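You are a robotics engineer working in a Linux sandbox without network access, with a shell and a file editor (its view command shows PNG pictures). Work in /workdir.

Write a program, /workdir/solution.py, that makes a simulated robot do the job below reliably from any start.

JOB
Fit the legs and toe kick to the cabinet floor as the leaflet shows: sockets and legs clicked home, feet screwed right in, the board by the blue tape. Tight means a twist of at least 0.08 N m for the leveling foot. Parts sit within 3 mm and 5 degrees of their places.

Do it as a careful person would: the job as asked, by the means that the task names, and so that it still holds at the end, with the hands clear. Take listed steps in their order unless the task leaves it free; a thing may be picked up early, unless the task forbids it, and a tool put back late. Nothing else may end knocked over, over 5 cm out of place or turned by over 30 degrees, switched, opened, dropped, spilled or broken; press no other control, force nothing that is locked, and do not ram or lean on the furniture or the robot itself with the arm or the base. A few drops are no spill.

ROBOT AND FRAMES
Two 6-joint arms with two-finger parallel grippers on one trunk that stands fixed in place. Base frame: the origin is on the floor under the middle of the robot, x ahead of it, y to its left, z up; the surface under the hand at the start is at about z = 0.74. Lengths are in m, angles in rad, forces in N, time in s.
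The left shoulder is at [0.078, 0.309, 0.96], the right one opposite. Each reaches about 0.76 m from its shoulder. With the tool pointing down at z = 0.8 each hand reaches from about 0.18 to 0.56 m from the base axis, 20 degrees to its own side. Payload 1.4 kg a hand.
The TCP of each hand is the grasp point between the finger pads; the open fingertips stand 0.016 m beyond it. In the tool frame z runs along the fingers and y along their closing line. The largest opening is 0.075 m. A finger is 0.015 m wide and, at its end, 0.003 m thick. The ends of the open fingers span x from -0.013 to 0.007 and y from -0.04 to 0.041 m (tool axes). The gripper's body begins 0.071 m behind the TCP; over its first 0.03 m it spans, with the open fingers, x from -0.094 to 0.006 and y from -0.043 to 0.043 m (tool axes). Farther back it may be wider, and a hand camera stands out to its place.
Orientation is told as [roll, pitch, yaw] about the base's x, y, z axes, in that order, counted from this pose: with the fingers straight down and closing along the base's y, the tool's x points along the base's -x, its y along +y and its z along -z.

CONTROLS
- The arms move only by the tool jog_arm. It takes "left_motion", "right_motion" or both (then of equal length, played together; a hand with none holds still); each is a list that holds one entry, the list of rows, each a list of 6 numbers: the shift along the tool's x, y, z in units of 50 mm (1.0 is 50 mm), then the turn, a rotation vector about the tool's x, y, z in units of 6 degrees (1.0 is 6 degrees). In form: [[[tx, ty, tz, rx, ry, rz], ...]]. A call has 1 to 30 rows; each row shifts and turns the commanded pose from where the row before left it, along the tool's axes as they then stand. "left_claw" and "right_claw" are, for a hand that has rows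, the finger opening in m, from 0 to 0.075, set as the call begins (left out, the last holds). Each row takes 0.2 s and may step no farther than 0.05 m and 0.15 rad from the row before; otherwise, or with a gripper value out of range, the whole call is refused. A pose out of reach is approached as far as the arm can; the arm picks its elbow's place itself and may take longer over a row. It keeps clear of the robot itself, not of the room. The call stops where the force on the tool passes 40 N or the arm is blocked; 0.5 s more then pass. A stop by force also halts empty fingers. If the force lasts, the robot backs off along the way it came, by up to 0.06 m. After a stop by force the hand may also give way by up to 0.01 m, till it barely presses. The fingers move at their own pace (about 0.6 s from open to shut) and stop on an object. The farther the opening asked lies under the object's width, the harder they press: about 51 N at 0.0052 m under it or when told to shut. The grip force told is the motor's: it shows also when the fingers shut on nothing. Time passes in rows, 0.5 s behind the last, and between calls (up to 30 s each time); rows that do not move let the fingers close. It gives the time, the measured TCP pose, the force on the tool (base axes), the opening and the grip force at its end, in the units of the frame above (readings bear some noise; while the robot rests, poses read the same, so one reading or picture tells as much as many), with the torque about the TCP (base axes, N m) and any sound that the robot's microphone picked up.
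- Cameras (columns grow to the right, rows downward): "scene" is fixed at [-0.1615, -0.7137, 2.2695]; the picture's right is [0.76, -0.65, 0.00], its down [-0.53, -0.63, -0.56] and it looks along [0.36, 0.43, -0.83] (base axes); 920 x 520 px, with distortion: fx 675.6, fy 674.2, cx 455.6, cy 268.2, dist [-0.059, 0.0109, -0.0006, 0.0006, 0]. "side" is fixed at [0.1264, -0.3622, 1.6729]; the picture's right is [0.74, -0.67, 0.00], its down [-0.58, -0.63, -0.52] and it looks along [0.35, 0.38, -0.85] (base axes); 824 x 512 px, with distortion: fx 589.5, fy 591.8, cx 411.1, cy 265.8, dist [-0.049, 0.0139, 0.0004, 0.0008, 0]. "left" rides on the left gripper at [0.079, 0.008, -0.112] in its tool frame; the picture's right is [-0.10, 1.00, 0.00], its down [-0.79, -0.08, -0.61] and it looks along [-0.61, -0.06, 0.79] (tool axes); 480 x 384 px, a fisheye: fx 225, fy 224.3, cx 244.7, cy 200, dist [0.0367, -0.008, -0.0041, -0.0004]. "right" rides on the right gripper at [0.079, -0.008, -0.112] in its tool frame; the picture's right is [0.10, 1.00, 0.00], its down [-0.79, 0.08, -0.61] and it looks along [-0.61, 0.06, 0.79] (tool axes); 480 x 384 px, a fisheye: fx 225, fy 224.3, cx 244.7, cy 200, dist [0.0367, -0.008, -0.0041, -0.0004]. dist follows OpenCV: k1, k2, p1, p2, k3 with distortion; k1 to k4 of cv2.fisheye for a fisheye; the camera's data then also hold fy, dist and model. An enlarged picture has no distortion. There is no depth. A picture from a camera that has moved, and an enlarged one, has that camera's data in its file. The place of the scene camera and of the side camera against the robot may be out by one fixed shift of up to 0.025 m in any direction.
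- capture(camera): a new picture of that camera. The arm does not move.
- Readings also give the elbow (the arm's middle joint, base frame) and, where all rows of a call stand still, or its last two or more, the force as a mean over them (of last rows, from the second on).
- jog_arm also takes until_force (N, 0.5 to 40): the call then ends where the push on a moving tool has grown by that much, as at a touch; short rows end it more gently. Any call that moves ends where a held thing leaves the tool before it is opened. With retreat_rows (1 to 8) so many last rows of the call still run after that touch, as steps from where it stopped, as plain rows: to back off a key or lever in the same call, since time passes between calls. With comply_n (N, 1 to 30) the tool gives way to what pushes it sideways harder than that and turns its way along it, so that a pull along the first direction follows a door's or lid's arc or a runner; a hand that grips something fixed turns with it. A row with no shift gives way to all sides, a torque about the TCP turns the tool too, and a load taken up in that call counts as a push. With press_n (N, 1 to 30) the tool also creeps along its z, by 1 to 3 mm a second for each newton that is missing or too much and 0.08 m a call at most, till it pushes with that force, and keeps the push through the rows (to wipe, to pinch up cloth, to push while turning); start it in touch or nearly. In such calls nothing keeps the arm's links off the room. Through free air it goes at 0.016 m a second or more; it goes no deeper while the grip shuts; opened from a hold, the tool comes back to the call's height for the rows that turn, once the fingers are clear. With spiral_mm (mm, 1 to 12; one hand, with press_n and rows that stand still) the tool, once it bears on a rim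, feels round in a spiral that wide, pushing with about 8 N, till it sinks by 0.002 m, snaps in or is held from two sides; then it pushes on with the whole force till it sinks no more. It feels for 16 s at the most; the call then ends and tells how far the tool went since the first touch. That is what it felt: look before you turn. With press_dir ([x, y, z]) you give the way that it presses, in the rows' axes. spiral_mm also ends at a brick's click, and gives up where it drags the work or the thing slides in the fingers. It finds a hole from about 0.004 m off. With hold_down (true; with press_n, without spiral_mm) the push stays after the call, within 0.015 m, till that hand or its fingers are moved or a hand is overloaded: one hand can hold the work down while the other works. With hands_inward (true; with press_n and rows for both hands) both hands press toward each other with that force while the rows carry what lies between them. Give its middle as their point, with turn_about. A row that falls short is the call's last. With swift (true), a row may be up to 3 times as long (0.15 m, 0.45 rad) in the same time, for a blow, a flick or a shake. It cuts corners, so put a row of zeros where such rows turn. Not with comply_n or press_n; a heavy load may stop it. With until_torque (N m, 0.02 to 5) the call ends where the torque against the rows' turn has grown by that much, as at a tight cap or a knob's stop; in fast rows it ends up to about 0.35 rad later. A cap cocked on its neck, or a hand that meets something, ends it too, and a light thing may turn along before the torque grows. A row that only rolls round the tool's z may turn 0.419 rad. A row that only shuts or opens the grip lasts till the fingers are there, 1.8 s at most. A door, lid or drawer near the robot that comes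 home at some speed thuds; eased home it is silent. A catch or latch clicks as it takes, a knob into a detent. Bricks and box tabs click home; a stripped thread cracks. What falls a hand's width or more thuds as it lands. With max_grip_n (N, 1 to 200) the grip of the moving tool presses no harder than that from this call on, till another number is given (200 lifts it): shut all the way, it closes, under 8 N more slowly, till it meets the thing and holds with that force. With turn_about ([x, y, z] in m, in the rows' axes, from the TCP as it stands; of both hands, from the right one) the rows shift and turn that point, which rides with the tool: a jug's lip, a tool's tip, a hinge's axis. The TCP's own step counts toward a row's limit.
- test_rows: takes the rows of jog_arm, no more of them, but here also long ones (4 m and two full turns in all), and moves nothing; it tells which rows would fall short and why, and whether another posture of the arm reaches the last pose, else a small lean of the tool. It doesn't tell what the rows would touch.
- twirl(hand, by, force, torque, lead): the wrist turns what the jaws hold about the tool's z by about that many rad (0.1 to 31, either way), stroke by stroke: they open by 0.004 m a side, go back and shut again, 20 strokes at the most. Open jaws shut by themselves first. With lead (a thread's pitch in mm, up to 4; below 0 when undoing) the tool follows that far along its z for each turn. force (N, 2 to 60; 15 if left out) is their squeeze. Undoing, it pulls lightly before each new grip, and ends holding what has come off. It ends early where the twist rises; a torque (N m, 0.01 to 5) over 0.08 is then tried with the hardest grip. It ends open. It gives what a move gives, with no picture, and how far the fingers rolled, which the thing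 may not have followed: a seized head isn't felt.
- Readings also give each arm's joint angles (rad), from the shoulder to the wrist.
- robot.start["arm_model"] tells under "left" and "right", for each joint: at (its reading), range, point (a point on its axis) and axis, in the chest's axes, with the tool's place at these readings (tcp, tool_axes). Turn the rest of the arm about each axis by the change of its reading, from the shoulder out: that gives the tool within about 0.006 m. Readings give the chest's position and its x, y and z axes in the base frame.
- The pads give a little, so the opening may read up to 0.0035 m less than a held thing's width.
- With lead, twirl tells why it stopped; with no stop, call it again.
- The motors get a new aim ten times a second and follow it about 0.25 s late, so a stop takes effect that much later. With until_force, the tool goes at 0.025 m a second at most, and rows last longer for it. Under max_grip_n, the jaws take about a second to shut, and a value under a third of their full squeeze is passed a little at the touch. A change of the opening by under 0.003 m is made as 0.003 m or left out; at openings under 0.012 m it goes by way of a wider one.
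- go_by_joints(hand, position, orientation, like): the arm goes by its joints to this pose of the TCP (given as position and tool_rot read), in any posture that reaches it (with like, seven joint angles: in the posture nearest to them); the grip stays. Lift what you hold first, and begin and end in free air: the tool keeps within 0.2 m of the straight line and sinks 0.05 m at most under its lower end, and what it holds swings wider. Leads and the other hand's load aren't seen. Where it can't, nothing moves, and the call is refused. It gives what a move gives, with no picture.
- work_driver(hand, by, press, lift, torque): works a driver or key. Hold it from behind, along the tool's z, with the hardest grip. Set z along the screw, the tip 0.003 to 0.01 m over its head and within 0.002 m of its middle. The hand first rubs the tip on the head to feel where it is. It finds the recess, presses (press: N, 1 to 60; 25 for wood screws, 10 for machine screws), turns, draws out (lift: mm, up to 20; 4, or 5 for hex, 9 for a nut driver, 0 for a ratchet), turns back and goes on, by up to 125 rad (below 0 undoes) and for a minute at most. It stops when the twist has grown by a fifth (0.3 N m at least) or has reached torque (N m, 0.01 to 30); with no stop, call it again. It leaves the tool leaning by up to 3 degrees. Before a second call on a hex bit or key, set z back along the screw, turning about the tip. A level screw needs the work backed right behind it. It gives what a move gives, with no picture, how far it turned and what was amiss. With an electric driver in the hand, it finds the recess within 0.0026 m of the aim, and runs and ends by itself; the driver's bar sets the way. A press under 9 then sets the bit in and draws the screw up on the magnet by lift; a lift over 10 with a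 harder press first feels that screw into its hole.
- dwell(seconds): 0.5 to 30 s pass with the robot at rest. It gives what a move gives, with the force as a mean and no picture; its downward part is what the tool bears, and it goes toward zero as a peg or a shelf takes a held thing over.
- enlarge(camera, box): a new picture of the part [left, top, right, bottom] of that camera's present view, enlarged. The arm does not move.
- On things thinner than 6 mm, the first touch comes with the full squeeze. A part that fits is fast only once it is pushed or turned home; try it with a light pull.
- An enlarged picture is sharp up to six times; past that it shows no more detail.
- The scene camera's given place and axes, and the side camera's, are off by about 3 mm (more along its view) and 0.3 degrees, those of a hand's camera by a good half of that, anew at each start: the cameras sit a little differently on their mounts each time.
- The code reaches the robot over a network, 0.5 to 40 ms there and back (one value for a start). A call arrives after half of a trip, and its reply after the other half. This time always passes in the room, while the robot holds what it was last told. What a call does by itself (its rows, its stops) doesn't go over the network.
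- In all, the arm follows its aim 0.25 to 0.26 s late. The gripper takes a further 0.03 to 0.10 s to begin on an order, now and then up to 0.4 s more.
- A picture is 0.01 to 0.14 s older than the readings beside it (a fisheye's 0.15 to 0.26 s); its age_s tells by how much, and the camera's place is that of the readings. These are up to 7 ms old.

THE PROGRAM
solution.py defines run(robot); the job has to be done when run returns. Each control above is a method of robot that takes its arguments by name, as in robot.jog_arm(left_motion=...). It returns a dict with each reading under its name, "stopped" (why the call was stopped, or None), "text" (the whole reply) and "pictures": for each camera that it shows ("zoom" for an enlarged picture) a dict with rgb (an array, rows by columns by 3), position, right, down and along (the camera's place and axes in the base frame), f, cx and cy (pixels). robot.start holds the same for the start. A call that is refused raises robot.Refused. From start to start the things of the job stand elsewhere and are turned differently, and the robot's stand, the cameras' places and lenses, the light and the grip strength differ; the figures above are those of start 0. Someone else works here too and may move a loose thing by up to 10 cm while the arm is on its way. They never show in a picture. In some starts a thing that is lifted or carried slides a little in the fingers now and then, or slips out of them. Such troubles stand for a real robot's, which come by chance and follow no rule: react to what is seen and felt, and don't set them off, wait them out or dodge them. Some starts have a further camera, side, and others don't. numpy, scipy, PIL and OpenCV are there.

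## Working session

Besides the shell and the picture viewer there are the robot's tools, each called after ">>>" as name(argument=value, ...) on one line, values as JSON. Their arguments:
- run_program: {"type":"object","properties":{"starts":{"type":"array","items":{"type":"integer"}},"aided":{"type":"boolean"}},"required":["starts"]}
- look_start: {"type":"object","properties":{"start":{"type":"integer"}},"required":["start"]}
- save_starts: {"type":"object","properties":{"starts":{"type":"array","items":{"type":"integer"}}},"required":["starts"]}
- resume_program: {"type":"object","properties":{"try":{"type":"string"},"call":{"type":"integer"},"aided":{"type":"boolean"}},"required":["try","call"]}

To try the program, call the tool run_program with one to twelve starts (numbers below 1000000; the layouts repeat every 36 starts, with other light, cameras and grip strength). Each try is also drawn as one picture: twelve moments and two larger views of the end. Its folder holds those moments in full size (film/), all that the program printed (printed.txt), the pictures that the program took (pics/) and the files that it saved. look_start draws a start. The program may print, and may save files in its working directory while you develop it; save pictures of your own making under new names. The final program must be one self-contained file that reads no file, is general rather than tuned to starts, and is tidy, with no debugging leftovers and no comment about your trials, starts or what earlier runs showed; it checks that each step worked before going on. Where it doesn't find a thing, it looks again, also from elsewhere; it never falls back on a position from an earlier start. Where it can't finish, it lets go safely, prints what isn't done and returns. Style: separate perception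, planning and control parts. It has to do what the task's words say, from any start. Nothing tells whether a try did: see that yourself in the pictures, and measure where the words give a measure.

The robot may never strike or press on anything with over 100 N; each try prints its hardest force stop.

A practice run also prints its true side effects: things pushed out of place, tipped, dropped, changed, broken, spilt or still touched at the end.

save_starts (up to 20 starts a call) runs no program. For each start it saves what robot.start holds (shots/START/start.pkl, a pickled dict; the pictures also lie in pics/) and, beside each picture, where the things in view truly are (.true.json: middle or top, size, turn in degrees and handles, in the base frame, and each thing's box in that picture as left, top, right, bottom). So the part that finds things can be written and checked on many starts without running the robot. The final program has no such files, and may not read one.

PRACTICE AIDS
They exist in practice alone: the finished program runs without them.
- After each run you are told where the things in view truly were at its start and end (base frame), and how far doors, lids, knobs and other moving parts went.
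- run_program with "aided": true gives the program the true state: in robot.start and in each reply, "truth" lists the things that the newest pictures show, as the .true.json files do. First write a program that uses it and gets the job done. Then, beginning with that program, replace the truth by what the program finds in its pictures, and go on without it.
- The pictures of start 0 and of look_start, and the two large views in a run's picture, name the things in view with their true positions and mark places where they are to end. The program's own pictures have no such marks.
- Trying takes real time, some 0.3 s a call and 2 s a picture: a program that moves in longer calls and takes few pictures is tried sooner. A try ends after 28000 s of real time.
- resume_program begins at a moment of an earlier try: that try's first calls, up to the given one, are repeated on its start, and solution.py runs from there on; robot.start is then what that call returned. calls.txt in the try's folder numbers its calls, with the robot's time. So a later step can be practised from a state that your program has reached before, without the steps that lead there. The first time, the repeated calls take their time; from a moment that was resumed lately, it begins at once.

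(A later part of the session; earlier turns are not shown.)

```bash
cd /workdir; cat src/b_see.py; grep -n "TINTS\|^CLIP\b\|^HOLES\|^CLIP_HOLES\|^import\|^from" -A1 src/a_base.py
```

```text
# ======================================================================================
# Perception
# ======================================================================================

BLUENESS = np.array([-1, 0, 1])  # weights of the logarithms of red, green and blue


def picture_pose(picture):
    """The pose of a picture's camera, as the robot reads it."""
    pose = shift(*picture["position"])
    pose[:3, :3] = Rotation.from_matrix(np.c_[picture["right"], picture["down"], picture["along"]]).as_matrix()
    return pose


class View:
    """A picture from a hand camera; mount is the camera's pose in the tool frame."""

    def __init__(self, picture, linkage, mount, opening):
        self.linkage, self.mount = linkage, mount
        self.joints = linkage.backward(picture_pose(picture) @ inverse(mount))
        self.rgb = np.asarray(picture["rgb"], np.float32)
        self.log = np.log(self.rgb + 10)
        self.focal = np.array([picture["f"], picture.get("fy") or picture["f"]])
        self.centre = np.array([picture["cx"], picture["cy"]])
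        self.fisheye = picture["dist"] if picture.get("model") == "fisheye" else None
        self.size = np.array(self.rgb.shape[1::-1])
        self.update_pose()
        self.open = self._open_pixels(opening)

    def update_pose(self):
        self.pose = self.linkage.camera_pose(self.joints, self.mount)

    @property
    def eye(self):
        return place_of(self.pose)

    def _bent(self, angle):
        return angle * np.polyval([*self.fisheye[::-1], 1.0], angle ** 2)

    def pixels_of(self, local):
        if self.fisheye is None:
            return self.centre + self.focal * local[..., :2] / np.maximum(local[..., 2:], 1e-3)
        off_axis = np.hypot(local[..., 0], local[..., 1]) + 1e-12
        angle = np.minimum(np.arctan2(off_axis, local[..., 2]), 1.5)
        return self.centre + self.focal * local[..., :2] * (self._bent(angle) / off_axis)[..., None]

    def project(self, points):
        return self.pixels_of((points - self.eye) @ self.pose[:3, :3])

    def on_plane(self, pixels, height):
        """Where the rays of these pixels meet a level plane."""
        flat = (np.asarray(pixels, float) - self.centre) / self.focal
        if self.fisheye is not None:
            angles = np.linspace(0, 1.5, 150)
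            flat = unit(flat) * np.tan(np.interp(np.linalg.norm(flat, axis=-1, keepdims=True), self._bent(angles), angles))
        rays = np.concatenate([flat, np.ones_like(flat[..., :1])], -1) @ self.pose[:3, :3].T
        return self.eye + rays * (height - self.eye[2]) / np.minimum(rays[..., 2:], -1e-3)

    def scale(self, point):
        """Pixels per metre at a point."""
        return self.focal[0] / np.linalg.norm(point - self.eye)

    def fill(self, mask, pixels, value):
        hull = cv2.convexHull(np.clip(pixels, -4000, 4000).round().astype(np.int32))
        cv2.fillConvexPoly(mask, hull, value)

    def _open_pixels(self, opening):
        """Mask of the pixels that show neither the robot's hand nor the rim of the lens."""
        mask = np.zeros(self.rgb.shape[:2], np.uint8)
        mask[3:-3, 3:-3] = 1
        if self.fisheye is not None:
            mask &= cv2.circle(np.zeros_like(mask), tuple(int(c) for c in self.centre), int(1.1 * self.focal[0]), 1, -1)
        bodies = [HAND_BODY.corners()]
        for side, outline in itertools.product((-1, 1), (FINGER[:4], FINGER[2:6], FINGER[4:])):
            x, z, thickness = outline.T
            bodies.append(np.vstack([np.c_[x, side * (opening / 2 + out), z] for out in (0 * x, thickness)]))
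        for corners in bodies:
            padded = (corners[:, None] + 2.5 * MM * np.vstack([np.eye(3), -np.eye(3)])).reshape(-1, 3)
            spans = (corners[:, None] + corners[None]).reshape(-1, 3) / 2
            self.fill(mask, self.pixels_of(apply(inverse(self.mount), np.vstack([padded, spans]))), 0)
        return mask.astype(np.float32)

    def meets(self, points, thing, margin):
        """The multiple of the way to each point at which the sight meets a thing, swollen by the margin."""
        rays, entries = points - self.eye, np.full(len(points), np.inf)
        near = np.linalg.norm(np.cross(unit(rays), thing.middle - self.eye), axis=1) < thing.shape.radius + 2 * margin
        if near.any():
            entries[near] = thing.shape.entry(apply(inverse(thing.pose), self.eye), rays[near] @ thing.pose[:3, :3], -margin)
        return entries

    def shows(self, points, others=(), tints=np.zeros((1, 3))):
        """Which points are in the picture, not hidden by the hand or the others, and not seen against like tints."""
        seen = sample(self.open, self.project(points)) > 0.5
        for thing in others:
            alike = (unit(tints) @ unit(thing.shape.tints).T).max(1).min() > 0.85
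            seen &= self.meets(points, thing, 1 * MM) > (9.0 if alike else 0.985)
        return seen


def sample(image, pixels):
    """Image values at an array of pixel places; zero outside the image."""
    if pixels.size == 0:
        return np.zeros(pixels.shape[:-1] + image.shape[2:])
    grid = pixels.reshape(-1, pixels.shape[-2] if pixels.ndim > 1 else 1, 2).astype(np.float32)
    return cv2.remap(image, grid, None, cv2.INTER_LINEAR).reshape(pixels.shape[:-1] + image.shape[2:])


class Outline:
    """The edges of a shape that a view should show, and how they move in it when the shape moves."""

    def __init__(self, view, shape, pose, others=()):
        eye = apply(inverse(pose), view.eye)
        edges = np.vstack([shape.edges] + [self._flanks(solid, eye, shape.spacing) for solid in shape.solids if solid.round])
        rays = edges[:, :3] - eye
        if shape.flat:
            side = edges[:, 2] * (np.cross(edges[:, 3:], UP) * rays).sum(1) * view.focal[0] / (rays ** 2).sum(1)
            seen = (edges[:, 2] == 0) | (side > 3)  # a lower edge shows where the side over it is some pixels wide
        else:
            seen = shape.entry(eye, rays, 0.3 * MM) > 1
        seen &= np.linalg.norm(np.cross(edges[:, 3:], unit(rays)), axis=1) > 0.2
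        self.expected = np.count_nonzero(seen)
        seen &= view.shows(apply(pose, edges[:, :3]), others, shape.tints)
        edges, rays = edges[seen], rays[seen]
        across = np.cross(edges[:, 3:], UP) if shape.flat else unit(np.cross(edges[:, 3:], rays))
        if shape.flat:
            self.border = np.ones(len(edges), bool)
        else:
            ahead, behind = (np.isfinite(shape.entry(eye, rays + side * 1.2 * MM * across)) for side in (1, -1))
            self.border = ahead != behind
            across[ahead & ~behind] *= -1
        face = apply(pose, PANEL_FACE if shape is PANEL else PANEL_FACE[:0])
        self.face_hues = sample(view.log, view.project(face[view.shows(face, others)])) @ BLUENESS
        self.view, self.shape = view, shape
        self.points, self.tangents, self.across = edges[:, :3], edges[:, 3:], across
        self.move_to(pose)

    @staticmethod
    def _flanks(solid, eye, spacing):
        """The two lines along which the sight grazes a cylinder."""
        radius, (bottom, top) = solid.half[0] / MM, (solid.middle[2] + np.array([-1, 1]) * solid.half[2]) / MM
        spread = np.arccos(min(1.0, solid.half[0] / (np.hypot(*eye[:2]) + 1e-9)))
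        feet = [radius * np.array([np.cos(a), np.sin(a)]) for a in np.arctan2(eye[1], eye[0]) + np.array([-spread, spread])]
        return np.vstack([line((*foot, bottom), (*foot, top), spacing) for foot in feet])[:None if spread > 0.2 else 0]

    def move_to(self, pose):
        """Project the edges anew; flow tells how their pixels follow a twist about the shape's middle."""
        points, rotation = apply(pose, self.points), pose[:3, :3]
        self.pixels = self.view.project(points)
        slope = np.stack([self.view.project(points + 1e-5 * axis) - self.pixels for axis in np.eye(3)], -1) / 1e-5
        tangents = unit(np.einsum("nij,nj->ni", slope, self.tangents @ rotation.T))
        self.normals = tangents[:, ::-1] * [1, -1]
        self.normals *= np.sign(np.einsum("ni,nij,nj->n", self.normals, slope, self.across @ rotation.T))[:, None]
        levers = points - apply(pose, self.shape.middle)
        self.flow = np.concatenate([slope, np.cross(levers[:, None], slope)], -1)
        self.normal_flow = np.einsum("ni,nij->nj", self.normals, self.flow)
        self.scale = self.view.scale(apply(pose, self.shape.middle))

    @cached_property
    def tinted(self):
        return self.view.log @ self.shape.tints.T

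    def contrasts(self, twists):
        """The mean contrast along the border after each twist, taken over a width that suits their spread."""
        used, view = np.flatnonzero(self.border), self.view
        used = used[::1 + len(used) // 160]
        reaches = np.maximum(np.array([1.3, self.shape.spacing * (4.8 if self.shape.flat else 1.6)]) * MM * self.scale, [1.5, 2.0])
        reach = np.clip(0.7 * np.sqrt(np.mean((twists @ self.normal_flow[used].T) ** 2)), *reaches)
        image = np.atleast_3d(cv2.blur(self.tinted, (2 * int(0.7 * reach) + 1,) * 2))
        pixels = self.pixels[used] + (twists @ self.flow[used].reshape(-1, 6).T).reshape(len(twists), -1, 2)
        inner, outer = pixels - reach * self.normals[used], pixels + reach * self.normals[used]
        contrast = np.tanh(1.3 * (sample(image, inner) - sample(image, outer)).max(-1))
        return (contrast * sample(view.open, inner) * sample(view.open, outer)).mean(1)


def outlines_in(looks, shape, pose):
    """A shape's outline in each view that shows enough of it. Looks are views, each with the things that may hide it there."""
    outlines = (Outline(view, shape, pose, others) for view, others in looks.items())
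    return [outline for outline in outlines if np.count_nonzero(outline.border) >= 10]


@dataclass
class Sighting:
    pose: np.ndarray
    covariance: np.ndarray
    match: float  # share of the edges in view, or of the border alone, that the picture bears out
    detail: float  # that share of all those edges
    in_view: float  # share of the edges that nothing hides

    def good(self, match=0.55, in_view=0.25):
        return self.match >= match and self.in_view >= in_view


def doubt(millimetres, degrees, frame=np.eye(4)):
    """Covariance of a twist from its standard deviations along and about a frame's axes."""
    axes = np.kron(np.eye(2), frame[:3, :3])
    sizes = np.r_[np.broadcast_to(millimetres, 3) * MM, np.broadcast_to(degrees, 3) * DEG]
    return axes @ np.diag(sizes ** 2) @ axes.T


def search(looks, shape, pose, covariance, rounds=7, count=500):
    """Coarse pose: draw poses round the guess and close in on those whose border has the most contrast."""
    outlines, random = outlines_in(looks, shape, pose), np.random.default_rng(0)
    information, spread, total, best = inverse(covariance), 2.0 * covariance, np.zeros(6), 0.0
    for _ in range(rounds if outlines else 0):
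        twists = random.standard_normal((count, 6)) @ np.linalg.cholesky(spread).T
        twists[0] = 0
        scores = np.mean([outline.contrasts(twists) for outline in outlines], 0)
        order = np.argsort(0.004 * np.einsum("ni,ij,nj->n", twists + total, information, twists + total) - scores)
        elite = twists[order[:count // 16]]
        step, best = elite[:len(elite) // 3].mean(0), scores[order[0]]
        spread = 1.3 * (elite - step).T @ (elite - step) / len(elite) + 0.04 * spread
        pose, total = moved(pose, step, apply(pose, shape.middle)), total + step
        for outline in outlines:
            outline.move_to(pose)
    return pose, float(best)


def find_edges(outline, reach):
    """Offset along each normal to the best edge within reach, and how clear that edge is."""
    steps = np.arange(-reach - 3, reach + 3.01, 0.5)
    colours = sample(outline.view.rgb, outline.pixels[:, None] + steps[:, None] * outline.normals[:, None]) + 10
    light = colours ** 1.6
    slope = np.linalg.norm(gaussian_filter1d(light, 1.6, axis=1, order=1), axis=2)
    change = gaussian_filter1d(np.log(colours), 1.6, axis=1, order=1) * 5
    contrast = np.where(outline.border[:, None], outline.shape.contrast(-change), 1.2 * np.linalg.norm(change, axis=2))
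    peaks = np.zeros(slope.shape, bool)
    peaks[:, 1:-1] = (slope[:, 1:-1] >= slope[:, :-2]) & (slope[:, 1:-1] > slope[:, 2:])
    if len(outline.face_hues) > 5:  # the panel's top edges have its white behind them, and not the wood that lies beside it
        white = np.log(colours) @ BLUENESS > np.percentile(outline.face_hues, 80) - 0.19
        peaks &= np.roll(white, 5, axis=1) | (outline.points[:, 2:] < 0)
    merit = peaks * (np.abs(steps) <= reach) * np.clip(contrast, 0, 0.8) * (1 - 0.5 * (steps / reach) ** 2)
    rows, best = np.arange(len(merit)), np.clip(merit.argmax(1), 1, len(steps) - 2)
    before, at, after = (slope[rows, best + k] for k in (-1, 0, 1))
    offsets = steps[best] + 0.25 * np.clip((before - after) / np.minimum(before - 2 * at + after, -1e-6), -1, 1)
    return offsets, np.clip((merit[rows, best] - 0.08) / 0.2, 0, 1)


def refine(looks, shape, pose, guess, covariance):
    """Exact pose: fit the shape's edges to those of the pictures, starting near them."""
    information, centred = inverse(covariance), shift(*shape.middle)

    def edges(outline, width):
        """For each point: its offset from the picture's edge and its flow, both in grains; its clearness, its weight and its kind."""
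        grain = max(0.6, shape.grain * outline.scale)
        offsets, clear = find_edges(outline, round(2 * width * grain) + 1)
        trust = clear * np.where(outline.border, 1, 0.6) / (1 + clear.sum() / (40 if shape.flat else 12))  # neighbouring points err alike
        return offsets / grain, outline.normal_flow / grain, clear, trust, outline.points[:, 2] == 0 if shape.flat else outline.border

    for width in (4.0, 2.5, 1.6, 1.0, 1.0):
        outlines = outlines_in(looks, shape, pose)
        if not outlines:
            return Sighting(guess, covariance, 0.0, 0.0, 0.0)
        offsets, flow, clear, trust, plain = map(np.concatenate, zip(*(edges(outline, width) for outline in outlines)))
        strayed, twist = twist_between(guess @ centred, pose @ centred), np.zeros(6)
        for _ in range(4):
            weights = trust / (1 + ((offsets - flow @ twist) / width) ** 2) ** 2
            normal = flow.T @ (flow * weights[:, None]) + information
            twist = np.linalg.solve(normal, flow.T @ (weights * offsets) - information @ strayed)
        pose = moved(pose, twist, apply(pose, shape.middle))
    hits, expected = (np.abs(offsets - flow @ twist) < 1.6) & (clear > 0.4), sum(outline.expected for outline in outlines)
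    return Sighting(pose, inverse(normal), max(hits[plain].sum() / max(plain.sum(), 1), hits.mean()), hits.mean(), len(hits) / expected)


def locate(looks, shape, guess, covariance):
    """Where a thing is that should be near the guess."""
    starts = [search(looks, shape, guess, covariance)[0], guess]
    sightings = [refine(looks, shape, starts[0], guess, covariance)]
    if sightings[0].detail < 0.97 if shape.flat else sightings[0].match < 0.85:
        starts[0] = search(looks, shape, guess, 2 * covariance, rounds=9, count=1200)[0]
        sightings += [refine(looks, shape, start, guess, covariance) for start in starts]
    return max(sightings, key=lambda sighting: (sighting.match + sighting.detail) * min(sighting.in_view, 0.5) ** 0.3)


def locate_board(looks, guess, covariance):
    """Like locate; but since some of the board's long edges fit in many places, a middling fit is tried anew from round about."""
    best, random = locate(looks, BOARD, guess, covariance), np.random.default_rng(0)
    for twist in random.multivariate_normal(np.zeros(6), 2 * covariance, 6):
        if best.match < 0.85:
            start = search(looks, BOARD, moved(guess, twist, apply(guess, BOARD.middle)), covariance, rounds=9)[0]
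            other = refine(looks, BOARD, start, guess, covariance)
            best = other if other.match > best.match + 0.05 else best
    return best


def carried(lever):
    """The matrix that takes a twist about one point to the same twist about a point that lies the lever away."""
    matrix = np.eye(6)
    matrix[:3, 3:] = np.cross(np.eye(3), lever).T
    return matrix


def pivot_doubt(lever, millimetres, degrees, frame=np.eye(4)):
    """Covariance of a thing's twist when it may shift, and turn about a pivot from which it lies the lever away."""
    return carried(lever) @ doubt(millimetres, degrees, frame) @ carried(lever).T


def camera_doubt(view, point, millimetres, degrees):
    """Covariance of a thing's seeming twist about a point, when the camera's own pose is in doubt."""
    return pivot_doubt(point - view.eye, millimetres, degrees)


def from_above(view, image, xs, ys, height):
    """The image laid out on a level grid, and the mask of the cells that the view shows."""
    pixels = view.project(np.stack(np.broadcast_arrays(xs[None], ys[:, None], height), -1))
    return sample(image, pixels), sample(view.open, pixels)


def guess_panel(view, count=4):
    """The likeliest poses of a bright oblong with a blue strip on it."""
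    cell = 6 * MM
    xs, ys = np.arange(-0.05, 0.95, cell), np.arange(-0.6, 0.8, cell)
    log, shown = from_above(view, view.log, xs, ys, PANEL_Z)
    bright, blue = log[..., 2], log[..., 2] - log[..., 0]
    bright = np.tanh(3 * (bright - np.percentile(bright[shown > 0], 95) + 0.4)) * shown
    blue = np.tanh(3 * np.maximum(blue - np.median(blue[bright > 0.5]) - 0.2, 0)) * shown
    grid = np.stack(np.meshgrid(*[np.arange(-48, 49) * cell] * 2, [0.0]), -1)[:, :, 0]
    found = []
    for yaw in np.arange(0, 360, 4) * DEG:
        x, y, _ = np.moveaxis(apply(turn("z", -yaw), grid), -1, 0) / MM
        outside = np.maximum(np.abs(x) - 205, np.abs(y) - 135)
        strip = (np.abs(x) < 100) & (np.abs(y - 86) < 16)
        inner, outer = (outside < 0) & (outside > -36), (outside > 0) & (outside < 36)
        score = (cv2.filter2D(bright.astype(np.float32), -1, (inner / inner.sum() - outer / outer.sum()).astype(np.float32))
                 + cv2.filter2D(blue.astype(np.float32), -1, (strip / strip.sum()).astype(np.float32)))
        row, column = np.unravel_index(score.argmax(), score.shape)
        found.append((score.max(), shift(xs[column], ys[row], PANEL_Z) @ turn("z", yaw)))
    return [pose for _, pose in sorted(found, key=lambda item: -item[0])[:3 * count:3]]


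def blobs(view, shape, middle, span, known):
    """Places within span of the middle where something of a shape's colour stands out, the clearest first."""
    cell, height = 4 * MM, TABLE_Z + 22 * MM
    xs, ys = (np.arange(centre - span, centre + span, cell) for centre in middle[:2])
    cells = np.stack(np.broadcast_arrays(xs[None], ys[:, None], height), -1).reshape(-1, 3)
    tinted, weight = from_above(view, view.log @ shape.tints.mean(0), xs, ys, height)
    for thing in known:
        weight *= np.isinf(view.meets(cells, thing, 4 * MM)).reshape(weight.shape)

    def mean(size):
        return cv2.GaussianBlur(tinted * weight, (0, 0), size / cell) / (cv2.GaussianBlur(weight, (0, 0), size / cell) + 0.05)

    response = (mean(13 * MM) - mean(45 * MM)) * cv2.GaussianBlur(weight, (0, 0), 8 * MM / cell)
    rows, columns = np.nonzero((response > 0.2) & (response == cv2.dilate(response, np.ones((9, 9)))))
    order = np.argsort(-response[rows, columns])
    return [np.array([xs[column], ys[row], height]) for row, column in zip(rows[order], columns[order])]


def identify(view, shapes, spot, support, others, least=0.62):
    """Which of the shapes rests near the spot, and how; None if none of them matches that well."""
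    found, aim_doubt = [], camera_doubt(view, spot, 3, 0.6)
    for shape, rest in [(shape, rest) for shape in shapes for rest in shape.rests]:
        tilt = lean_of(rest)
        count = 1 if shape.round and abs(np.sin(tilt)) < 0.1 else 8
        guesses = [shape.resting(spot, support, rest, k * (1 if shape is LEG else 2) * np.pi / count) for k in range(count)]
        doubts = [aim_doubt + doubt((spread, spread, 1), (1.5, 1.5, 18)) for spread in ((12, 4) if count == 1 else (12,))]
        trials = [(*search({view: others}, shape, guess, unsure, count=300 + 600 // count), guess)
                  for guess, unsure in itertools.product(guesses, doubts)]
        for pose, score, guess in sorted(trials, key=lambda trial: -trial[1])[:2]:
            if score > 0.3:
                guess = moved(guess, twist_between(guess, pose) * [1, 1, 0, 0, 0, 1])
                sighting = refine({view: others}, shape, pose, guess, aim_doubt + doubt((6, 6, 1), (2, 2, 10)))
                likely = 0.15 * (tilt == 0 and shape.round) - 0.1 * (tilt > 3)
                if sighting.match > 0.5 and has_colour(view, shape, sighting.pose, others):
                    found.append((sighting.match + 0.5 * sighting.detail + likely, sighting, shape))
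    _, sighting, shape = max(found, key=lambda item: item[0], default=(0, None, None))
    return Thing(shape, sighting.pose, shape is not LEG) if found and sighting.good(max(least, 1.42 - sighting.in_view), 0.55) else None


def identify_askew(view, shapes, spot, support, others, least=0.75):
    """The like for a part that leans on something, in any attitude at all."""
    found, aim_doubt = [], camera_doubt(view, spot, 3, 0.6)
    for shape in shapes:
        guesses = [shape.resting(spot, support, turn("y", tilt * DEG) @ turn("z", spin * DEG), yaw * DEG)
                   for tilt in range(15, 180, 30) for yaw in np.linspace(0, 360, 3 + int(9 * np.sin(tilt * DEG)), endpoint=False)
                   for spin in range(0, 360, 360 if shape.round else 45)]
        trials = [search({view: others}, shape, guess, aim_doubt + doubt((10, 10, 3), 12), count=250) for guess in guesses]
        for pose, _ in sorted(trials, key=lambda trial: -trial[1])[:12]:
            sighting = locate({view: others}, shape, pose, doubt(4, 8))
            if sighting.good(least, 0.6) and has_colour(view, shape, sighting.pose, others):
                found.append((sighting.match + sighting.detail, Thing(shape, sighting.pose, shape is not LEG)))
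    return max(found, key=lambda item: item[0], default=(0, None))[1]


def has_colour(view, shape, pose, others):
    """Whether the inside of a shape's outline has that shape's colour, nearly all the way round."""
    outline = Outline(view, shape, pose, others)
    if np.count_nonzero(outline.border) < 10:
        return False
    pixels, across = outline.pixels[outline.border], outline.normals[outline.border] * 2 * MM * view.scale(place_of(pose))
    change = sample(view.log, pixels - across) - sample(view.log, pixels + across)
    least, usual = np.percentile(shape.contrast(change), [25, 50])
    brighter, on_wood = np.median(change.mean(1)), np.median(change[:, 2] - change[:, 0]) > 0.15
    if shape is FOOT:
        return least > (0.45 if on_wood else 0.25) and usual < 3 and (-0.3 if on_wood else -0.75) < brighter < 0.6
    return least > 0.28 and usual > 0.45 and (shape is CLIP or brighter < -0.22)


def tell_ends(view, leg, others):
    """Settle which way round a leg is, if the view shows whether one of its ends is open."""
    upper = apply(inverse(leg.pose), view.eye)[2] > 40 * MM
    end = (leg.pose if upper else leg.pose @ LEG_FLIPPED) @ shift(0, 0, 80 * MM)
    bore = apply(end, np.vstack([circle(radius, 0, 12)[:, :3] for radius in (3, 6, 8.5)]))
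    rim = apply(end, circle(13.3, 0, 24)[:, :3])
    if unit(view.eye - place_of(end)) @ end[:3, 2] > 0.25 and view.shows(np.vstack([bore, rim]), others).mean() > 0.9:
        grey = view.log.mean(2)
        depth = np.median(sample(grey, view.project(rim))) - np.percentile(sample(grey, view.project(bore)), 30)
        if depth > 0.3 or abs(depth) < 0.12:
            leg.pose = leg.pose if upper == (depth > 0.3) else leg.pose @ LEG_FLIPPED
            leg.ends_known = True


def find_channel(view, home, others):
    """The pose of a fitted clip that may be turned any way from its home; None if its channel is hidden."""
    look, trials = {view: [*others, Thing(CLIP_RING, home)]}, []

    def unsure(pose):
        return pivot_doubt(pose[:3, :3] @ CLIP_CHANNEL.middle, 1.0, (0.3, 0.3, 8))

    for guess in home @ turn("z", np.arange(0, 360, 20) * DEG):
        pose, score = search(look, CLIP_CHANNEL, guess, unsure(guess), rounds=5, count=160)
        trials.append(((score - 0.3) * np.count_nonzero(Outline(view, CLIP_CHANNEL, pose, look[view]).border), pose))
    likely = [home] + [pose for _, pose in sorted(trials, key=lambda trial: -trial[0])[:3]]
    best = max((refine(look, CLIP_CHANNEL, pose, pose, unsure(pose)) for pose in likely),
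               key=lambda sighting: (sighting.match + sighting.detail) * min(sighting.in_view, 0.5) ** 0.3)
    if not best.good(0.45, 0.3):
        return None
    guess = home @ turn("z", yaw_of(inverse(home) @ best.pose))
    whole = locate({view: others}, FITTED_CLIP, guess, pivot_doubt(guess[:3, :3] @ CLIP.middle, (1.2, 1.2, 0.6), (0.3, 0.3, 4)))
    return whole.pose if whole.good(0.5, 0.05) else guess


def calibrate(panel_pose, looks):
    """Fit the arms' errors and the panel's pose to (view, sighting of the panel) pairs; returns that pose."""
    linkages = list(dict.fromkeys(view.linkage for view, _ in looks))
    seen = []
    for view, sighting in looks:
        lever = carried(place_of(sighting.pose) - place_of(view.linkage.true_pose(view.joints)))
        play = lever @ view.linkage.jacobian(view.joints) * 0.15 * DEG
        weight = inverse(np.linalg.cholesky(sighting.covariance + play @ play.T + doubt(0.5, 0.05)))
        seen.append((view, inverse(view.pose) @ sighting.pose, weight))

    def panel_at(values):
        return shift(values[0], values[1], 0) @ level(panel_pose, PANEL_Z) @ turn("z", values[2])

    def misses(values):
        for linkage, errors in zip(linkages, values[3:].reshape(len(linkages), -1)):
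            linkage.errors = errors * Linkage.ERROR_SIZE
        usual = [place_of(linkage.true_pose(Linkage.USUAL) - linkage.forward(Linkage.USUAL)) / (5 * MM) for linkage in linkages]
        return np.concatenate([values[3:]] + usual + [
            weight @ twist_between(panel_at(values), view.linkage.camera_pose(view.joints, view.mount) @ local)
            for view, local, weight in seen])

    start = np.concatenate([np.zeros(3)] + [linkage.errors / Linkage.ERROR_SIZE for linkage in linkages])
    best = least_squares(misses, start, loss="cauchy", f_scale=3.0, x_scale="jac", max_nfev=25).x
    misses(best)
    for (view, sighting), (_, local, _) in zip(looks, seen):
        view.update_pose()
        sighting.pose = view.pose @ local
    return panel_at(best)


def find_strips(panel, sockets, feet):
    """The poses of the two strips beside the panel: one along the line that most sockets stand on, the other under some feet."""
    spots = [apply(inverse(panel.pose), thing.middle)[:2] for thing in sockets if lean_of(thing.pose) < 0.1]
    most, strips = 0, []
    for first, second in itertools.permutations([spot for spot in spots if abs(spot[0]) < 0.3], 2):
        along = unit(second - first)
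        votes = sum(abs((spot - first) @ [along[1], -along[0]]) < 4 * MM for spot in spots)
        if along[1] > np.cos(9 * DEG) and votes > most:
            middle = first + along * (25 * MM - first[1])
            strip = level(panel.pose @ shift(*middle) @ turn("z", -np.arcsin(along[0])), TABLE_Z)
            spans = [span for foot in feet if abs((span := apply(inverse(strip), foot.middle)[0]) - STRIP_SPAN) < 9 * MM]
            most, strips = votes, [strip, strip @ shift(np.mean([STRIP_SPAN, *spans, *spans]))]
    return strips
6:import itertools
7:from contextlib import contextmanager, suppress
8:from dataclasses import dataclass
9:from functools import cached_property
10-
11:import cv2
12:import numpy as np
13:from scipy.ndimage import gaussian_filter1d
14:from scipy.optimize import least_squares
15:from scipy.spatial.transform import Rotation
16-
--
227:HOLES = {"left tape-side": (-155, 78), "right tape-side": (155, 78), "left plain": (-155, -78), "right plain": (155, -78)}
228:CLIP_HOLES = [name for name, (_, y) in HOLES.items() if y > 0]
229-DARK = [(-0.4, -0.4, -0.4), (-1.2, -0.3, 0.7)]
--
241:CLIP = Shape("clip", [cylinder(25.5, 0, 18)] + [Solid((-12, 12), y, (0, top)) for y, top in [
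242-    ((27.2, 48.5), 4), ((27.2, 31.2), 24), ((44.5, 48.5), 24), ((27.2, 28), 30.2), ((47.7, 48.5), 30.2)]],
--
244:FITTED_TINTS = [*CLIP.tints, (3, 0, -1.5)]  # a fitted clip may be seen against the board
245:FITTED_CLIP = Shape("clip", CLIP.solids, FITTED_TINTS, [circle(21.5, 18, 40)])
246:CLIP_RING, CLIP_CHANNEL = Shape("ring", CLIP.solids[:1], FITTED_TINTS), Shape("channel", CLIP.solids[1:], FITTED_TINTS)
247-BOARD = Shape("board", [Solid((-205, 205), (-6, 6), (0, 88))], (6, -9.6, 3.6), spacing=6, grain=0.7, marks=[
```

```bash
cd /workdir; grep -n "PRINT\|look_over\|find_missing\|rake" runs/064_start220/log.txt | cut -c1-230 | sed -n 1,90p; cat ed.py; cat dev_main.py | head -120
```

```text
4:  88  144.1 find_missing
145: 279  399.3 PRINT Setback: a clip lies otherwise than it seemed.
198: 320  492.9 PRINT Setback: a clip lies otherwise than it seemed.
219: 329  546.8 PRINT Setback: a clip lies otherwise than it seemed.
240: 338  596.1 PRINT Setback: a clip is not where it was.
247: 345  621.2 find_missing
358: 428  835.5 PRINT Setback: a clip lies otherwise than it seemed.
379: 437  884.9 PRINT Setback: a clip is not where it was.
386: 445  911.7 find_missing
459: 520 1014.3 PRINT Setback: a clip is out of reach.
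466: 526 1075.4 PRINT Setback: a clip is out of reach.
473: 532 1095.9 PRINT Setback: a clip is out of reach.
480: 538 1116.1 PRINT Setback: a clip is out of reach.
487: 544 1136.2 PRINT Setback: a clip is out of reach.
490: 549 1158.8 PRINT Not done: the clip at the left tape-side hole.
491: 549 1158.8 PRINT Not done: the leg at the right tape-side hole.
492: 549 1158.8 PRINT Not done: the leg at the left tape-side hole.
493: 549 1158.8 PRINT Not done: the leg at the right plain hole.
494: 549 1158.8 PRINT Not done: the leg at the left plain hole.
495: 549 1158.8 PRINT Not done: the foot at the right tape-side hole.
496: 549 1158.8 PRINT Not done: the foot at the left tape-side hole.
497: 549 1158.8 PRINT Not done: the foot at the right plain hole.
498: 549 1158.8 PRINT Not done: the foot at the left plain hole.
499: 549 1158.8 PRINT Not done: the board.
import re
def sub(p,a,b,n=1):
    p='/workdir/src/'+p if '.' in p and not p.startswith('dev') else '/workdir/'+p
    s=open(p).read();assert s.count(a)>=1,('missing',a[:60]);assert n==0 or s.count(a)==n,('count',s.count(a),a[:60]);open(p,'w').write(s.replace(a,b))
def method(p,name,new):
    """replace a def (method or function) by new text"""
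    p='/workdir/src/'+p;L=open(p).read().split('\n')
    idx=[i for i,l in enumerate(L) if re.match(r'\s*def %s\('%name,l)];assert len(idx)==1,(name,idx)
    i=idx[0];ind=len(L[i])-len(L[i].lstrip());j=i+1
    while j<len(L) and (not L[j].strip() or len(L[j])-len(L[j].lstrip())>ind): j+=1
    while not L[j-1].strip(): j-=1
    while L[i-1].strip().startswith('@'): i-=1
    if not new.strip(): j+=1
    L[i:j]=new.strip('\n').split('\n') if new.strip() else [];open(p,'w').write('\n'.join(L))

import io,functools,os
LOG=open('log.txt','w');G={}
def log(*a):
    s=G.get('spy');print('%4d %6.1f'%((s.n,s.clock) if s else (0,0)),*a,file=LOG,flush=True)
def mm(v): return '['+' '.join('%.1f'%x for x in np.ravel(v)/MM)+']'
def dg(v): return '['+' '.join('%.1f'%x for x in np.ravel(v)/DEG)+']'
def tw(a,b): t=twist_between(a,b);return mm(t[:3])+dg(t[3:])
def brief(x):
    if isinstance(x,Arm): return x.side
    if isinstance(x,Shape): return x.name
    if isinstance(x,Thing): return '%s@%s/%.0f'%(x.shape.name,mm(x.middle),lean_of(x.pose)/DEG)
    if isinstance(x,Move): return '%s %s c%.1f lean%.0f al%.0f %s'%(x.arm.side,brief(x.thing),x.cost,np.arccos(-(x.thing.pose@x.grasp)[2,2].clip(-1,1))/DEG,np.arccos(-x.grasp[2,2].clip(-1,1))/DEG,'final' if x.final else 'stage'+mm(place_of(x.goal)))
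    if isinstance(x,(str,int,bool)): return str(x)
    if isinstance(x,float): return '%.4f'%x
    return ''
def trace(cls,name,after=None,before=True):
    f=getattr(cls,name)
    @functools.wraps(f)
    def g(self,*a,**k):
        if before: log(name,*[b for b in map(brief,a) if b])
        r=f(self,*a,**k)
        if after:
            t=after(self,r,*a)
            if t: log('   ',name,'>',t)
        return r
    setattr(cls,name,g)
SHAPES={s.name:s for s in (FITTED_CLIP,CLIP_RING,CLIP_CHANNEL,PANEL,SOCKET,LEG,FOOT,CLIP,BOARD,LEAFLET,RACK,ROBOT_BEAM,HAND,LINK)}
class Pk(pickle.Pickler):
    def persistent_id(s,o):
        if isinstance(o,Shape): return o.name
        if isinstance(o,Spy): return 'spy'
        if isinstance(o,View) : return 'view'
class Up(pickle.Unpickler):
    def persistent_load(s,i): return G['spy'] if i=='spy' else None if i=='view' else SHAPES[i]
    def find_class(s,m,n): return globals()[n] if n in globals() and m.split('.')[0] not in('numpy','builtins') else super().find_class(m,n)
def state(job):
    return dict(world=job.world.__dict__,arms=[{**a.__dict__,'linkage':a.linkage.errors} for a in job.arms])
def flat(o):
    if isinstance(o,(Thing,Load)):
        if id(o) not in flat.seen: flat.seen[id(o)]=('OBJ',type(o).__name__,id(o),{k:flat(v) for k,v in o.__dict__.items()})
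        return flat.seen[id(o)]
    if isinstance(o,Shape): return ('SHAPE',o.name)
    if isinstance(o,(Spy,View)): return None
    if isinstance(o,dict): return ('DICT',[(flat(k),flat(v)) for k,v in o.items()])
    if isinstance(o,list): return [flat(v) for v in o]
    if isinstance(o,tuple): return ('TUP',[flat(v) for v in o])
    return o
def unflat(o,seen):
    if isinstance(o,list): return [unflat(v,seen) for v in o]
    if not isinstance(o,tuple): return o
    if o[0]=='SHAPE': return SHAPES[o[1]]
    if o[0]=='DICT': return {unflat(k,seen):unflat(v,seen) for k,v in o[1]}
    if o[0]=='TUP': return tuple(unflat(v,seen) for v in o[1])
    if o[2] not in seen: seen[o[2]]=globals()[o[1]](**{k:unflat(v,seen) for k,v in o[3].items()})
    return seen[o[2]]
STATES={};CALLS=[]
def checkpoint(job,tag=''):
    flat.seen={};STATES[G['spy'].n]=pickle.dumps(flat(state(job)));pickle.dump(STATES,open('states.pkl','wb'));log('CHECKPOINT',tag)
def restore(job,folder,n):
    st=unflat(pickle.loads(pickle.load(open(folder+'/states.pkl','rb'))[n]),{})
    job.world.__dict__.update(st['world'])
    if job.world.panel_origin is None and job.world.panel:
        first=unflat(pickle.loads(sorted(pickle.load(open(folder+'/states.pkl','rb')).items())[0][1]),{});job.world.panel_origin=place_of(first['world']['panel'].pose)
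    for a,d in zip(job.arms,st['arms']):
        a.linkage.errors=d['linkage']
        for k in d:
            if k not in('robot','linkage','lens'): setattr(a,k,d[k])
_cap=Spy.__getattr__
def _spy(s,name):
    g=_cap(s,name)
    def h(**k):
        r=g(**k)
        if name in('capture','enlarge'): s.cam=k['camera']
        elif r.get('stopped') or r.get('heard'): log('      !',str(r.get('stopped'))[15:75],'|',r.get('heard'),[r.get(h+'_force') for h in('left','right') if h+'_motion' in k] if r.get('heard') else '')
        if name=='jog_arm' and 'job' in G:
            a=[a for a in G['job'].arms if a.side+'_motion' in k][0];CALLS.append((s.n,a.side,a.aim,k,{x:y for x,y in r.items() if x.startswith(a.side) or x in('stopped','heard')},sys._getframe(4).f_code.co_name))
        return r
    return h
Spy.__getattr__=_spy
def pic(): return '#%d'%(G['spy'].npic+G.get('pic0',0))
VIEWS=[]
_locate=locate
_vi=View.__init__
def _vinit(s,*a): _vi(s,*a);s.pic=G['spy'].npic+G.get('pic0',0) if 'spy' in G else 0
View.__init__=_vinit
def locate(looks,shape,guess,cov):
  s=_locate(looks,shape,guess,cov)
  if G.get('verbose'):
        log('      see',*['#%d'%v.pic for v in looks],shape.name,'m%.2f d%.2f v%.2f'%(s.match,s.detail,s.in_view),tw(guess@shift(*shape.middle),s.pose@shift(*shape.middle)))
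        for view,others in looks.items(): VIEWS.append(dict(n=G['spy'].n,pic=view.pic,cam=view.pose.copy(),side='left' if view.linkage.sense<0 else 'right',errors=view.linkage.errors.copy(),mount=view.mount,width=[a.width for a in G['job'].arms if a.linkage is view.linkage][0],shape=shape.name,guess=guess.copy(),cov=cov,pose=s.pose.copy(),others=[(o.shape.name,o.pose.copy()) for o in others]))
  return s
_print=print
def print(*a,**k):
    if 'file' not in k: log('PRINT',*a)
    _print(*a,**k)
def tru(job,hole,names=('leveling foot','cabinet leg','leg socket','toe kick clip')):
    T=G['spy'].truth
    if not T: return ''
    T=T['things'] if isinstance(T,dict) else T
    f=[t for t in T if t['name']=='cabinet floor']
    if f: G['tp']=f[0]
    f=G.get('tp')
    if not f: return ''
    P=shift(*f['centre'][:2],PANEL_Z)@turn('z',f['yaw']*DEG);out=[]
    for t in T:
        p=apply(inverse(P),np.array(t['centre']))/MM
        if hole is None:
            if t['name']=='toe kick board': out.append('board%s t%s y%.0f'%(mm(p*MM),t['tilt'],wrap((t['yaw']-f['yaw'])*DEG)/DEG))
        elif t['name'] in names and np.hypot(*(p[:2]-HOLES[hole]))<25:
            out.append('%s(%.0f %.0f %.0f t%s y%.0f)'%(t['name'].split()[-1],*(p[:2]-HOLES[hole]),p[2],t['tilt'],wrap((t['yaw']-f['yaw'])*DEG)/DEG))
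    return ' T:'+' '.join(out)
def true_seat(arm):
    T=G['spy'].truth
    if not T or not arm.load: return ''
    T=T['things'] if isinstance(T,dict) else T
    th=arm.load.thing;c=[t for t in T if t['name'].split()[-1]==th.shape.name]
    if not c: return ''
    t=min(c,key=lambda t:np.linalg.norm(t['centre']-th.middle))
    return ' T%s t%s/%.0f'%(mm(t['centre']-th.middle),t['tilt'],lean_of(th.pose)/DEG)
```

```bash
cd /workdir; sed -n 229,250p src/a_base.py; grep -n "def contrast" -B22 -A6 src/a_base.py; sed -n 120,200p dev_main.py; cat dev_1.py; cat mock.py | head -70
```

```text
DARK = [(-0.4, -0.4, -0.4), (-1.2, -0.3, 0.7)]

PANEL = Shape("cabinet floor", [Solid((-205, 205), (-135, 135), (-18, 0))], [(0.6, 0, 1.4), (-2, 0, 2)], flat=True, marks=[
    *[rectangle((-205, 205), (-135, 135), 5, z) for z in (0, -18)], reverse(rectangle((-100, 100), (75, 99), 5)),
    *[reverse(circle(7.4, 0, 14, hole)) for hole in HOLES.values()]])
PANEL_FACE = np.vstack([rectangle((inset - 205, 205 - inset), (inset - 135, 135 - inset), 14)[:, :3] for inset in (22, 70, 115)])
SOCKET = Shape("socket", [cylinder(21, 18, 42.8), cylinder(27, 13.8, 18), cylinder(7, 0.7, 13.8)], DARK,
               [circle(16.4, 42.4, 30)], rests=[(32, 0), (103, 0), (180, 0)])
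LEG = Shape("leg", [cylinder(16, 0.8, 79.2)], DARK, [circle(11.3, 79.2, 24)], rests=[(90, 0)])  # its upper end is the open one
LEG_FLIPPED = shift(0, 0, 80 * MM) @ turn("x", np.pi)
FOOT = Shape("foot", [cylinder(25.3, 25, 37.8), cylinder(10.9, 0.8, 25)], [(-3, 0, 3), (-3, -1.5, 3)],
             [circle(15.7, 38, 30)], rests=[(60, 0), (180, 0)])
CLIP = Shape("clip", [cylinder(25.5, 0, 18)] + [Solid((-12, 12), y, (0, top)) for y, top in [
    ((27.2, 48.5), 4), ((27.2, 31.2), 24), ((44.5, 48.5), 24), ((27.2, 28), 30.2), ((47.7, 48.5), 30.2)]],
    (4, -4, 0), [circle(21.5, 18, 40)], rests=[(90, -17), (90, -163), (167, 90), (90, -90)])
FITTED_TINTS = [*CLIP.tints, (3, 0, -1.5)]  # a fitted clip may be seen against the board
FITTED_CLIP = Shape("clip", CLIP.solids, FITTED_TINTS, [circle(21.5, 18, 40)])
CLIP_RING, CLIP_CHANNEL = Shape("ring", CLIP.solids[:1], FITTED_TINTS), Shape("channel", CLIP.solids[1:], FITTED_TINTS)
BOARD = Shape("board", [Solid((-205, 205), (-6, 6), (0, 88))], (6, -9.6, 3.6), spacing=6, grain=0.7, marks=[
    line((x, *start), (x, *end), spacing) for x in (-205, 205) for start, end, spacing in [
        ((-6, 0), (-6, 88), 5), ((6, 0), (6, 88), 5), ((-6, 0), (6, 0), 1.2), ((-6, 88), (6, 88), 1.2)]])
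LEAFLET = Shape("leaflet", [Solid((-215, 215), (-25, 305), (-110, 6))], (0.6, 0, 1.4), [rectangle((-210, 210), (0, 297), 6)], 6, flat=True)
194-    Besides upright, it may rest in the attitudes that a tilt and a spin before it give, in degrees.
195-    The grain is how closely its edges can be expected to fit a picture, in millimetres.
196-    """
197-
198-    def __init__(self, name, solids, tints=(0, 0, 0), marks=(), spacing=3.0, flat=False, rests=(), grain=0.35):
199-        self.name, self.solids, self.flat, self.grain = name, solids, flat, grain * MM
200-        self.tints, self.spacing = np.array(tints, np.float32, ndmin=2), spacing
201-        self.rests = [turn("y", tilt * DEG) @ turn("z", spin * DEG) for tilt, spin in [(0, 0), *rests]]
202-        self.edges = np.vstack(list(marks) + ([] if flat else [solid.edges(spacing) for solid in solids]))
203-        self.corners = np.vstack([solid.corners() for solid in solids])
204-        self.middle = (self.corners.min(0) + self.corners.max(0)) / 2
205-        self.radius = np.linalg.norm(self.corners - self.middle, axis=1).max()
206-        self.round = all(solid.round for solid in solids)
207-        if solids[0].round:
208-            self.middle = self.middle * UP
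209-
210-    def distance(self, points):
211-        return np.minimum.reduce([solid.distance(points) for solid in self.solids])
212-
213-    def entry(self, eye, rays, shrink=0.0):
214-        return np.minimum.reduce([solid.entry(eye, rays, shrink) for solid in self.solids])
215-
216:    def contrast(self, change):
217-        """How well a change of the colours' logarithms suits a step from the background onto this shape."""
218-        return (change @ self.tints.T).max(-1)
219-
220-    def resting(self, spot, support, rest, yaw=0.0):
221-        """The pose in which it rests in that attitude on a level support, with its middle over the spot."""
222-        pose = turn("z", yaw) @ rest
    return ' T%s t%s/%.0f'%(mm(t['centre']-th.middle),t['tilt'],lean_of(th.pose)/DEG)
def setup(robot):
    spy=G['spy']=Spy(robot);job=G['job']=Job(spy)
    for n in('take','press_again','set_down','rake','pull_panel','insert','screw','let_go','back_off','put_aside','take_board','insert_board','draw_board','square_clips','regrip_board','tighten_with_clip','straighten','lift_off'):
        if hasattr(Fitter,n): trace(Fitter,n)
    trace(Fitter,'stroke',lambda s,r,c,hole,*a:'%.0f tw %.2f add %.2f'%(s.world.turned[hole]/DEG,c.twists[-1],c.added_twist),False)
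    trace(Fitter,'foot_height',lambda s,r,arm,hole,*a:'h %.1f off%s'%(r/MM,mm(apply(inverse(s.world.home(FOOT,hole)),s.world.fitted[FOOT,hole].middle)[:2]))+tru(job,hole),False)
    trace(Fitter,'leave',None)
    trace(Scout,'height_of_fitted',lambda s,r,arm,shape,hole,*a:'' if shape is FOOT else 'h %s'%(r and round(r/MM,1))+tru(job,hole),False)
    trace(Arm,'unwind')
    trace(Crank,'miss',lambda s,r,*a:'@%.0f '%(s.angle/DEG)+mm(r[:3])+dg(r[3:]),False)
    trace(Crank,'swing',lambda s,r,*a:s.push and '@%.0f F%s T%s'%(s.angle/DEG,s.arm.force.round(0),s.arm.torque),False)
    def after_go(s,r,depth,force=0,*a):
        t='%.1f/%.0fN%s d %.1f off%s F%s T%s'%(depth/MM,force,' wig' if a else '',s.depth/MM,tw(shift(*s.depth*s.down)@s.start@shift(*s.point),s.arm.pose@shift(*s.point)),s.arm.force.round(0),s.arm.torque)
        if G.get('flex') and force>=10:
            v=s.arm.view();W=job.world;g=W.panel.pose;x=_locate({v:job.scout.in_the_way(s.arm)},PANEL,g,camera_doubt(v,place_of(g),5,1.5))
            true=g@inverse(x.pose)@s.arm.linkage.true_pose(s.arm.joints);t+=' cam'+tw(s.arm.pose,true)
            G.setdefault('FLEX',[]).append((s.arm.side,s.arm.linkage.errors.copy(),s.arm.joints,true,s.arm.force,s.arm.torque,force,x.match,s.point));pickle.dump(G['FLEX'],open('flex.pkl','wb'))
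        return t
    trace(Plunge,'go',after_go,False)
    trace(Fitter,'close_in',lambda s,r,arm,th,g,*a:tw(th.pose@g,arm.pose),False)
    trace(Scout,'gauge',lambda s,r,arm,hole,*a:tw(spun_like(r,arm.load.thing.pose) if arm.load.thing.shape.round else r,arm.load.thing.pose)+' rl%.1f'%(lean_of(r,s.world.panel.pose)/DEG)+tru(job,hole),False)
    f4=Scout.sight_load
    def sight_load(s,arm,margin,*a):
        old=arm.load.seat.copy();r=f4(s,arm,margin,*a);mid=shift(*arm.load.thing.shape.middle)
        if not r or np.abs(old-arm.load.seat).max()>1e-6: log('   seat',margin,r,tw(old@mid,arm.load.seat@mid),true_seat(arm))
        return r
    Scout.sight_load=sight_load
    trace(Scout,'check_panel',lambda s,r:mm(place_of(s.world.panel.pose))+'%.1f'%(yaw_of(s.world.panel.pose)/DEG),False)
    trace(Arm,'grip',lambda s,r,*a:'w %.1f'%(s.width/MM),False)
    for n in('find_missing','learn_ends','find_board','find_panel','check_panel'): trace(Scout,n,lambda s,r,*a:'',n!='learn_ends')
    f=Job.bring
    def bring(self,shape,hole,*a):
        checkpoint(self,'%s %s'%(shape.name,hole));return f(self,shape,hole,*a)
    Job.bring=bring
    trace(Scout,'clip_turn',lambda s,r,w,hole:('None' if r is None else '%.1f'%(r/DEG))+' @%.0f'%(s.world.turned[hole]/DEG)+tru(job,hole,('toe kick clip','leveling foot')),False)
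    trace(Scout,'post_watcher',lambda s,r,arm,p,*a:mm(apply(inverse(s.world.panel.pose),place_of(r.pose@r.mount))),False)
    trace(Scout,'gauge_left_board',lambda s,r,*a:('None' if r is None else mm(r[:3])+dg(r[3:]))+tru(job,None),False)
    trace(Clamp,'go',lambda s,r,*a:'%s %s'%(mm(s.state[:3]),[(mm(place_of(a.pose)-place_of(s.starts[a])),round(a.width/MM,1)) for a in s.inwards]),False)
    trace(Scout,'gauge_held_board',lambda s,r,arm,*w:tw(np.eye(4),inverse(r)@arm.load.thing.pose)+' F'+str(arm.force.round(0))+tru(job,None),False)
    def after_fb(s,r,*a):
        return tw(np.eye(4),inverse(s.world.panel.pose)@r.pose)+tru(job,None)
    trace(Scout,'find_board',after_fb,False)
    f3=Job.fit_board
    def fit_board(self,*a): checkpoint(job,'board');return f3(self,*a)
    Job.fit_board=fit_board
    f2=Fitter.screw
    def screw(self,*a): checkpoint(job,'screw');return f2(self,*a)
    Fitter.screw=screw
    return job
def finish(job):
    checkpoint(job,'end');pickle.dump(VIEWS,open('views.pkl','wb'));pickle.dump(CALLS,open('calls.pkl','wb'))
    _print('t %.0f n %d fitted %d'%(G['spy'].clock,G['spy'].n,len(job.world.fitted)))
@guarded
def run(robot):
    job=setup(robot)
    try:
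        if job.persist(job.prepare):
            for t in job.world.loose: log(brief(t),t.ends_known)
            log('panel',mm(place_of(job.world.panel.pose)),'%.1f'%(yaw_of(job.world.panel.pose)/DEG))
            G['verbose']=1;checkpoint(job,'room')
            if job.persist(job.make_room): job.work()
        if not job.persist(job.withdraw): job.give_up()
        job.report()
    finally: finish(job)
# kinematic mock: python mock.py "[layouts]" [verbose]
import sys,os,types,pickle,time
os.environ['OMP_NUM_THREADS']='1'
from lib_truth import truth
src=open('/workdir/sol.py').read()
M=types.ModuleType('m');sys.modules['m']=M;exec(compile(src,'sol.py','exec'),M.__dict__)
from m import *
np.set_printoptions(precision=3,suppress=True,linewidth=200)
SH={'leg socket':SOCKET,'cabinet leg':LEG,'leveling foot':FOOT,'toe kick clip':CLIP,'toe kick board':BOARD}
START=pickle.load(open('/workdir/shots/0/start.pkl','rb'))
class Fake:
    Refused=KeyError
    def __init__(s):
        s.start=START;s.t=0;s.n=0;s.pics=0;s.arms={}
    def capture(s,camera): return {'pictures':START['pictures']}
    def jog_arm(s,**k):
        return {x:y for h in ('left','right') if h+'_motion' in k for x,y in s.one(h,k).items()}
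    def one(s,h,k):
        a=s.arms[h];T=a.aim.copy();rows=k[h+'_motion'][0];assert len(rows)<=30
        for r in rows:
            assert np.linalg.norm(r[:3])<=1.0001 and np.linalg.norm(r[3:])*6*DEG<=.15
            S=shift(*np.array(r[:3])*.05);S[:3,:3]=Rotation.from_rotvec(np.array(r[3:])*6*DEG).as_matrix();T=T@S
        q=np.clip(a.linkage.backward(T),Linkage.LOW,Linkage.HIGH);T=a.linkage.forward(q);s.t+=.2*len(rows)+.5;s.n+=1
        return {h+'_position':T[:3,3],h+'_tool_rot':Rotation.from_matrix((T@FINGERS_DOWN)[:3,:3]).as_euler('xyz'),h+'_force':[0,0,0],h+'_wrist_torque':[0,0,0],h+'_width':k.get(h+'_claw',a.width),'stopped':None}
def view(s,point=None,radius=0):
    s.robot.pics+=1;v=type("V",(),dict(linkage=s.linkage,pose=s.linkage.camera_pose(s.joints,s.mount),eye=View.eye))();return v
Arm.view=view
def press(s,*a,**k): s.arm.clicks+=1
Plunge.press=press
_grip=Arm.grip
WID=[.04]
_pb=Fitter.take_board
def pb(s,m,g): WID[0]=.0119+.01*(m.thing.middle[0]>.61 and 'Bdraw' not in LINE);return _pb(s,m,g)
Fitter.take_board=pb
_sz=Fitter.seize
def sz(s,*a): WID[0]=.04;return _sz(s,*a)
Fitter.seize=sz
_glb=Scout.gauge_left_board;NG=[0]
def glb(s,a,b,all_round=False):
    _glb(s,a,b,all_round);return np.array([0,0,0,.2*(not any(x.startswith('Bsq') for x in LINE)),0,0])
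Scout.gauge_left_board=glb
def grip(s,*a): _grip(s,*a);s.width=WID[0]
Arm.grip=grip;Arm.holds=lambda s,w:s.width==WID[0]
M.locate=lambda v,sh,g,c:Sighting(g.copy(),doubt(.2,.1),1,1,1)
M.refine=lambda v,sh,p,g,c:Sighting(g.copy(),doubt(.2,.1),1,1,1)
def ct(s,w,h): return wrap(2*DEG-max(0,s.world.turned[h]-1085*DEG))
Scout.clip_turn=ct
_h=Scout.height_of_fitted
def hf(s,arm,shape,hole,*a,**k):
    if shape is FOOT: s.world.fitted[shape,hole].pose=s.world.home(shape,hole)@shift(0,0,max(0,.009*(1-s.world.turned[hole]/(6*np.pi))))
    return _h(s,arm,shape,hole,*a,**k)
Scout.height_of_fitted=hf
Crank.added_twist=property(lambda s:.2*(s.height==0 and len(s.twists)>28 or s.push==0 and s.height==0))
LOST=[]
_lose=World.lose
def lose(s,t): t.shape is BOARD or LOST.append(t);_lose(s,t)
Scout.find_board=lambda s,touched=0:s.world.at_hand(BOARD)[0]
_db=Fitter.draw_board
def db(s,*a): WID[0]=.012;return _db(s,*a)
Clamp.closure=0
Fitter.draw_board=db
World.lose=lose
def fm(s,*a,**k):
    s.world.loose+=LOST;LOST.clear();s.world.last_seen=None
Scout.find_missing=fm;Scout.look_into=lambda *a:None
LINE=[]
def note(cls,name,f):
    g=getattr(cls,name)
    def h(s,*a,**k):
        LINE.append(f(s,*a));return g(s,*a,**k)
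```

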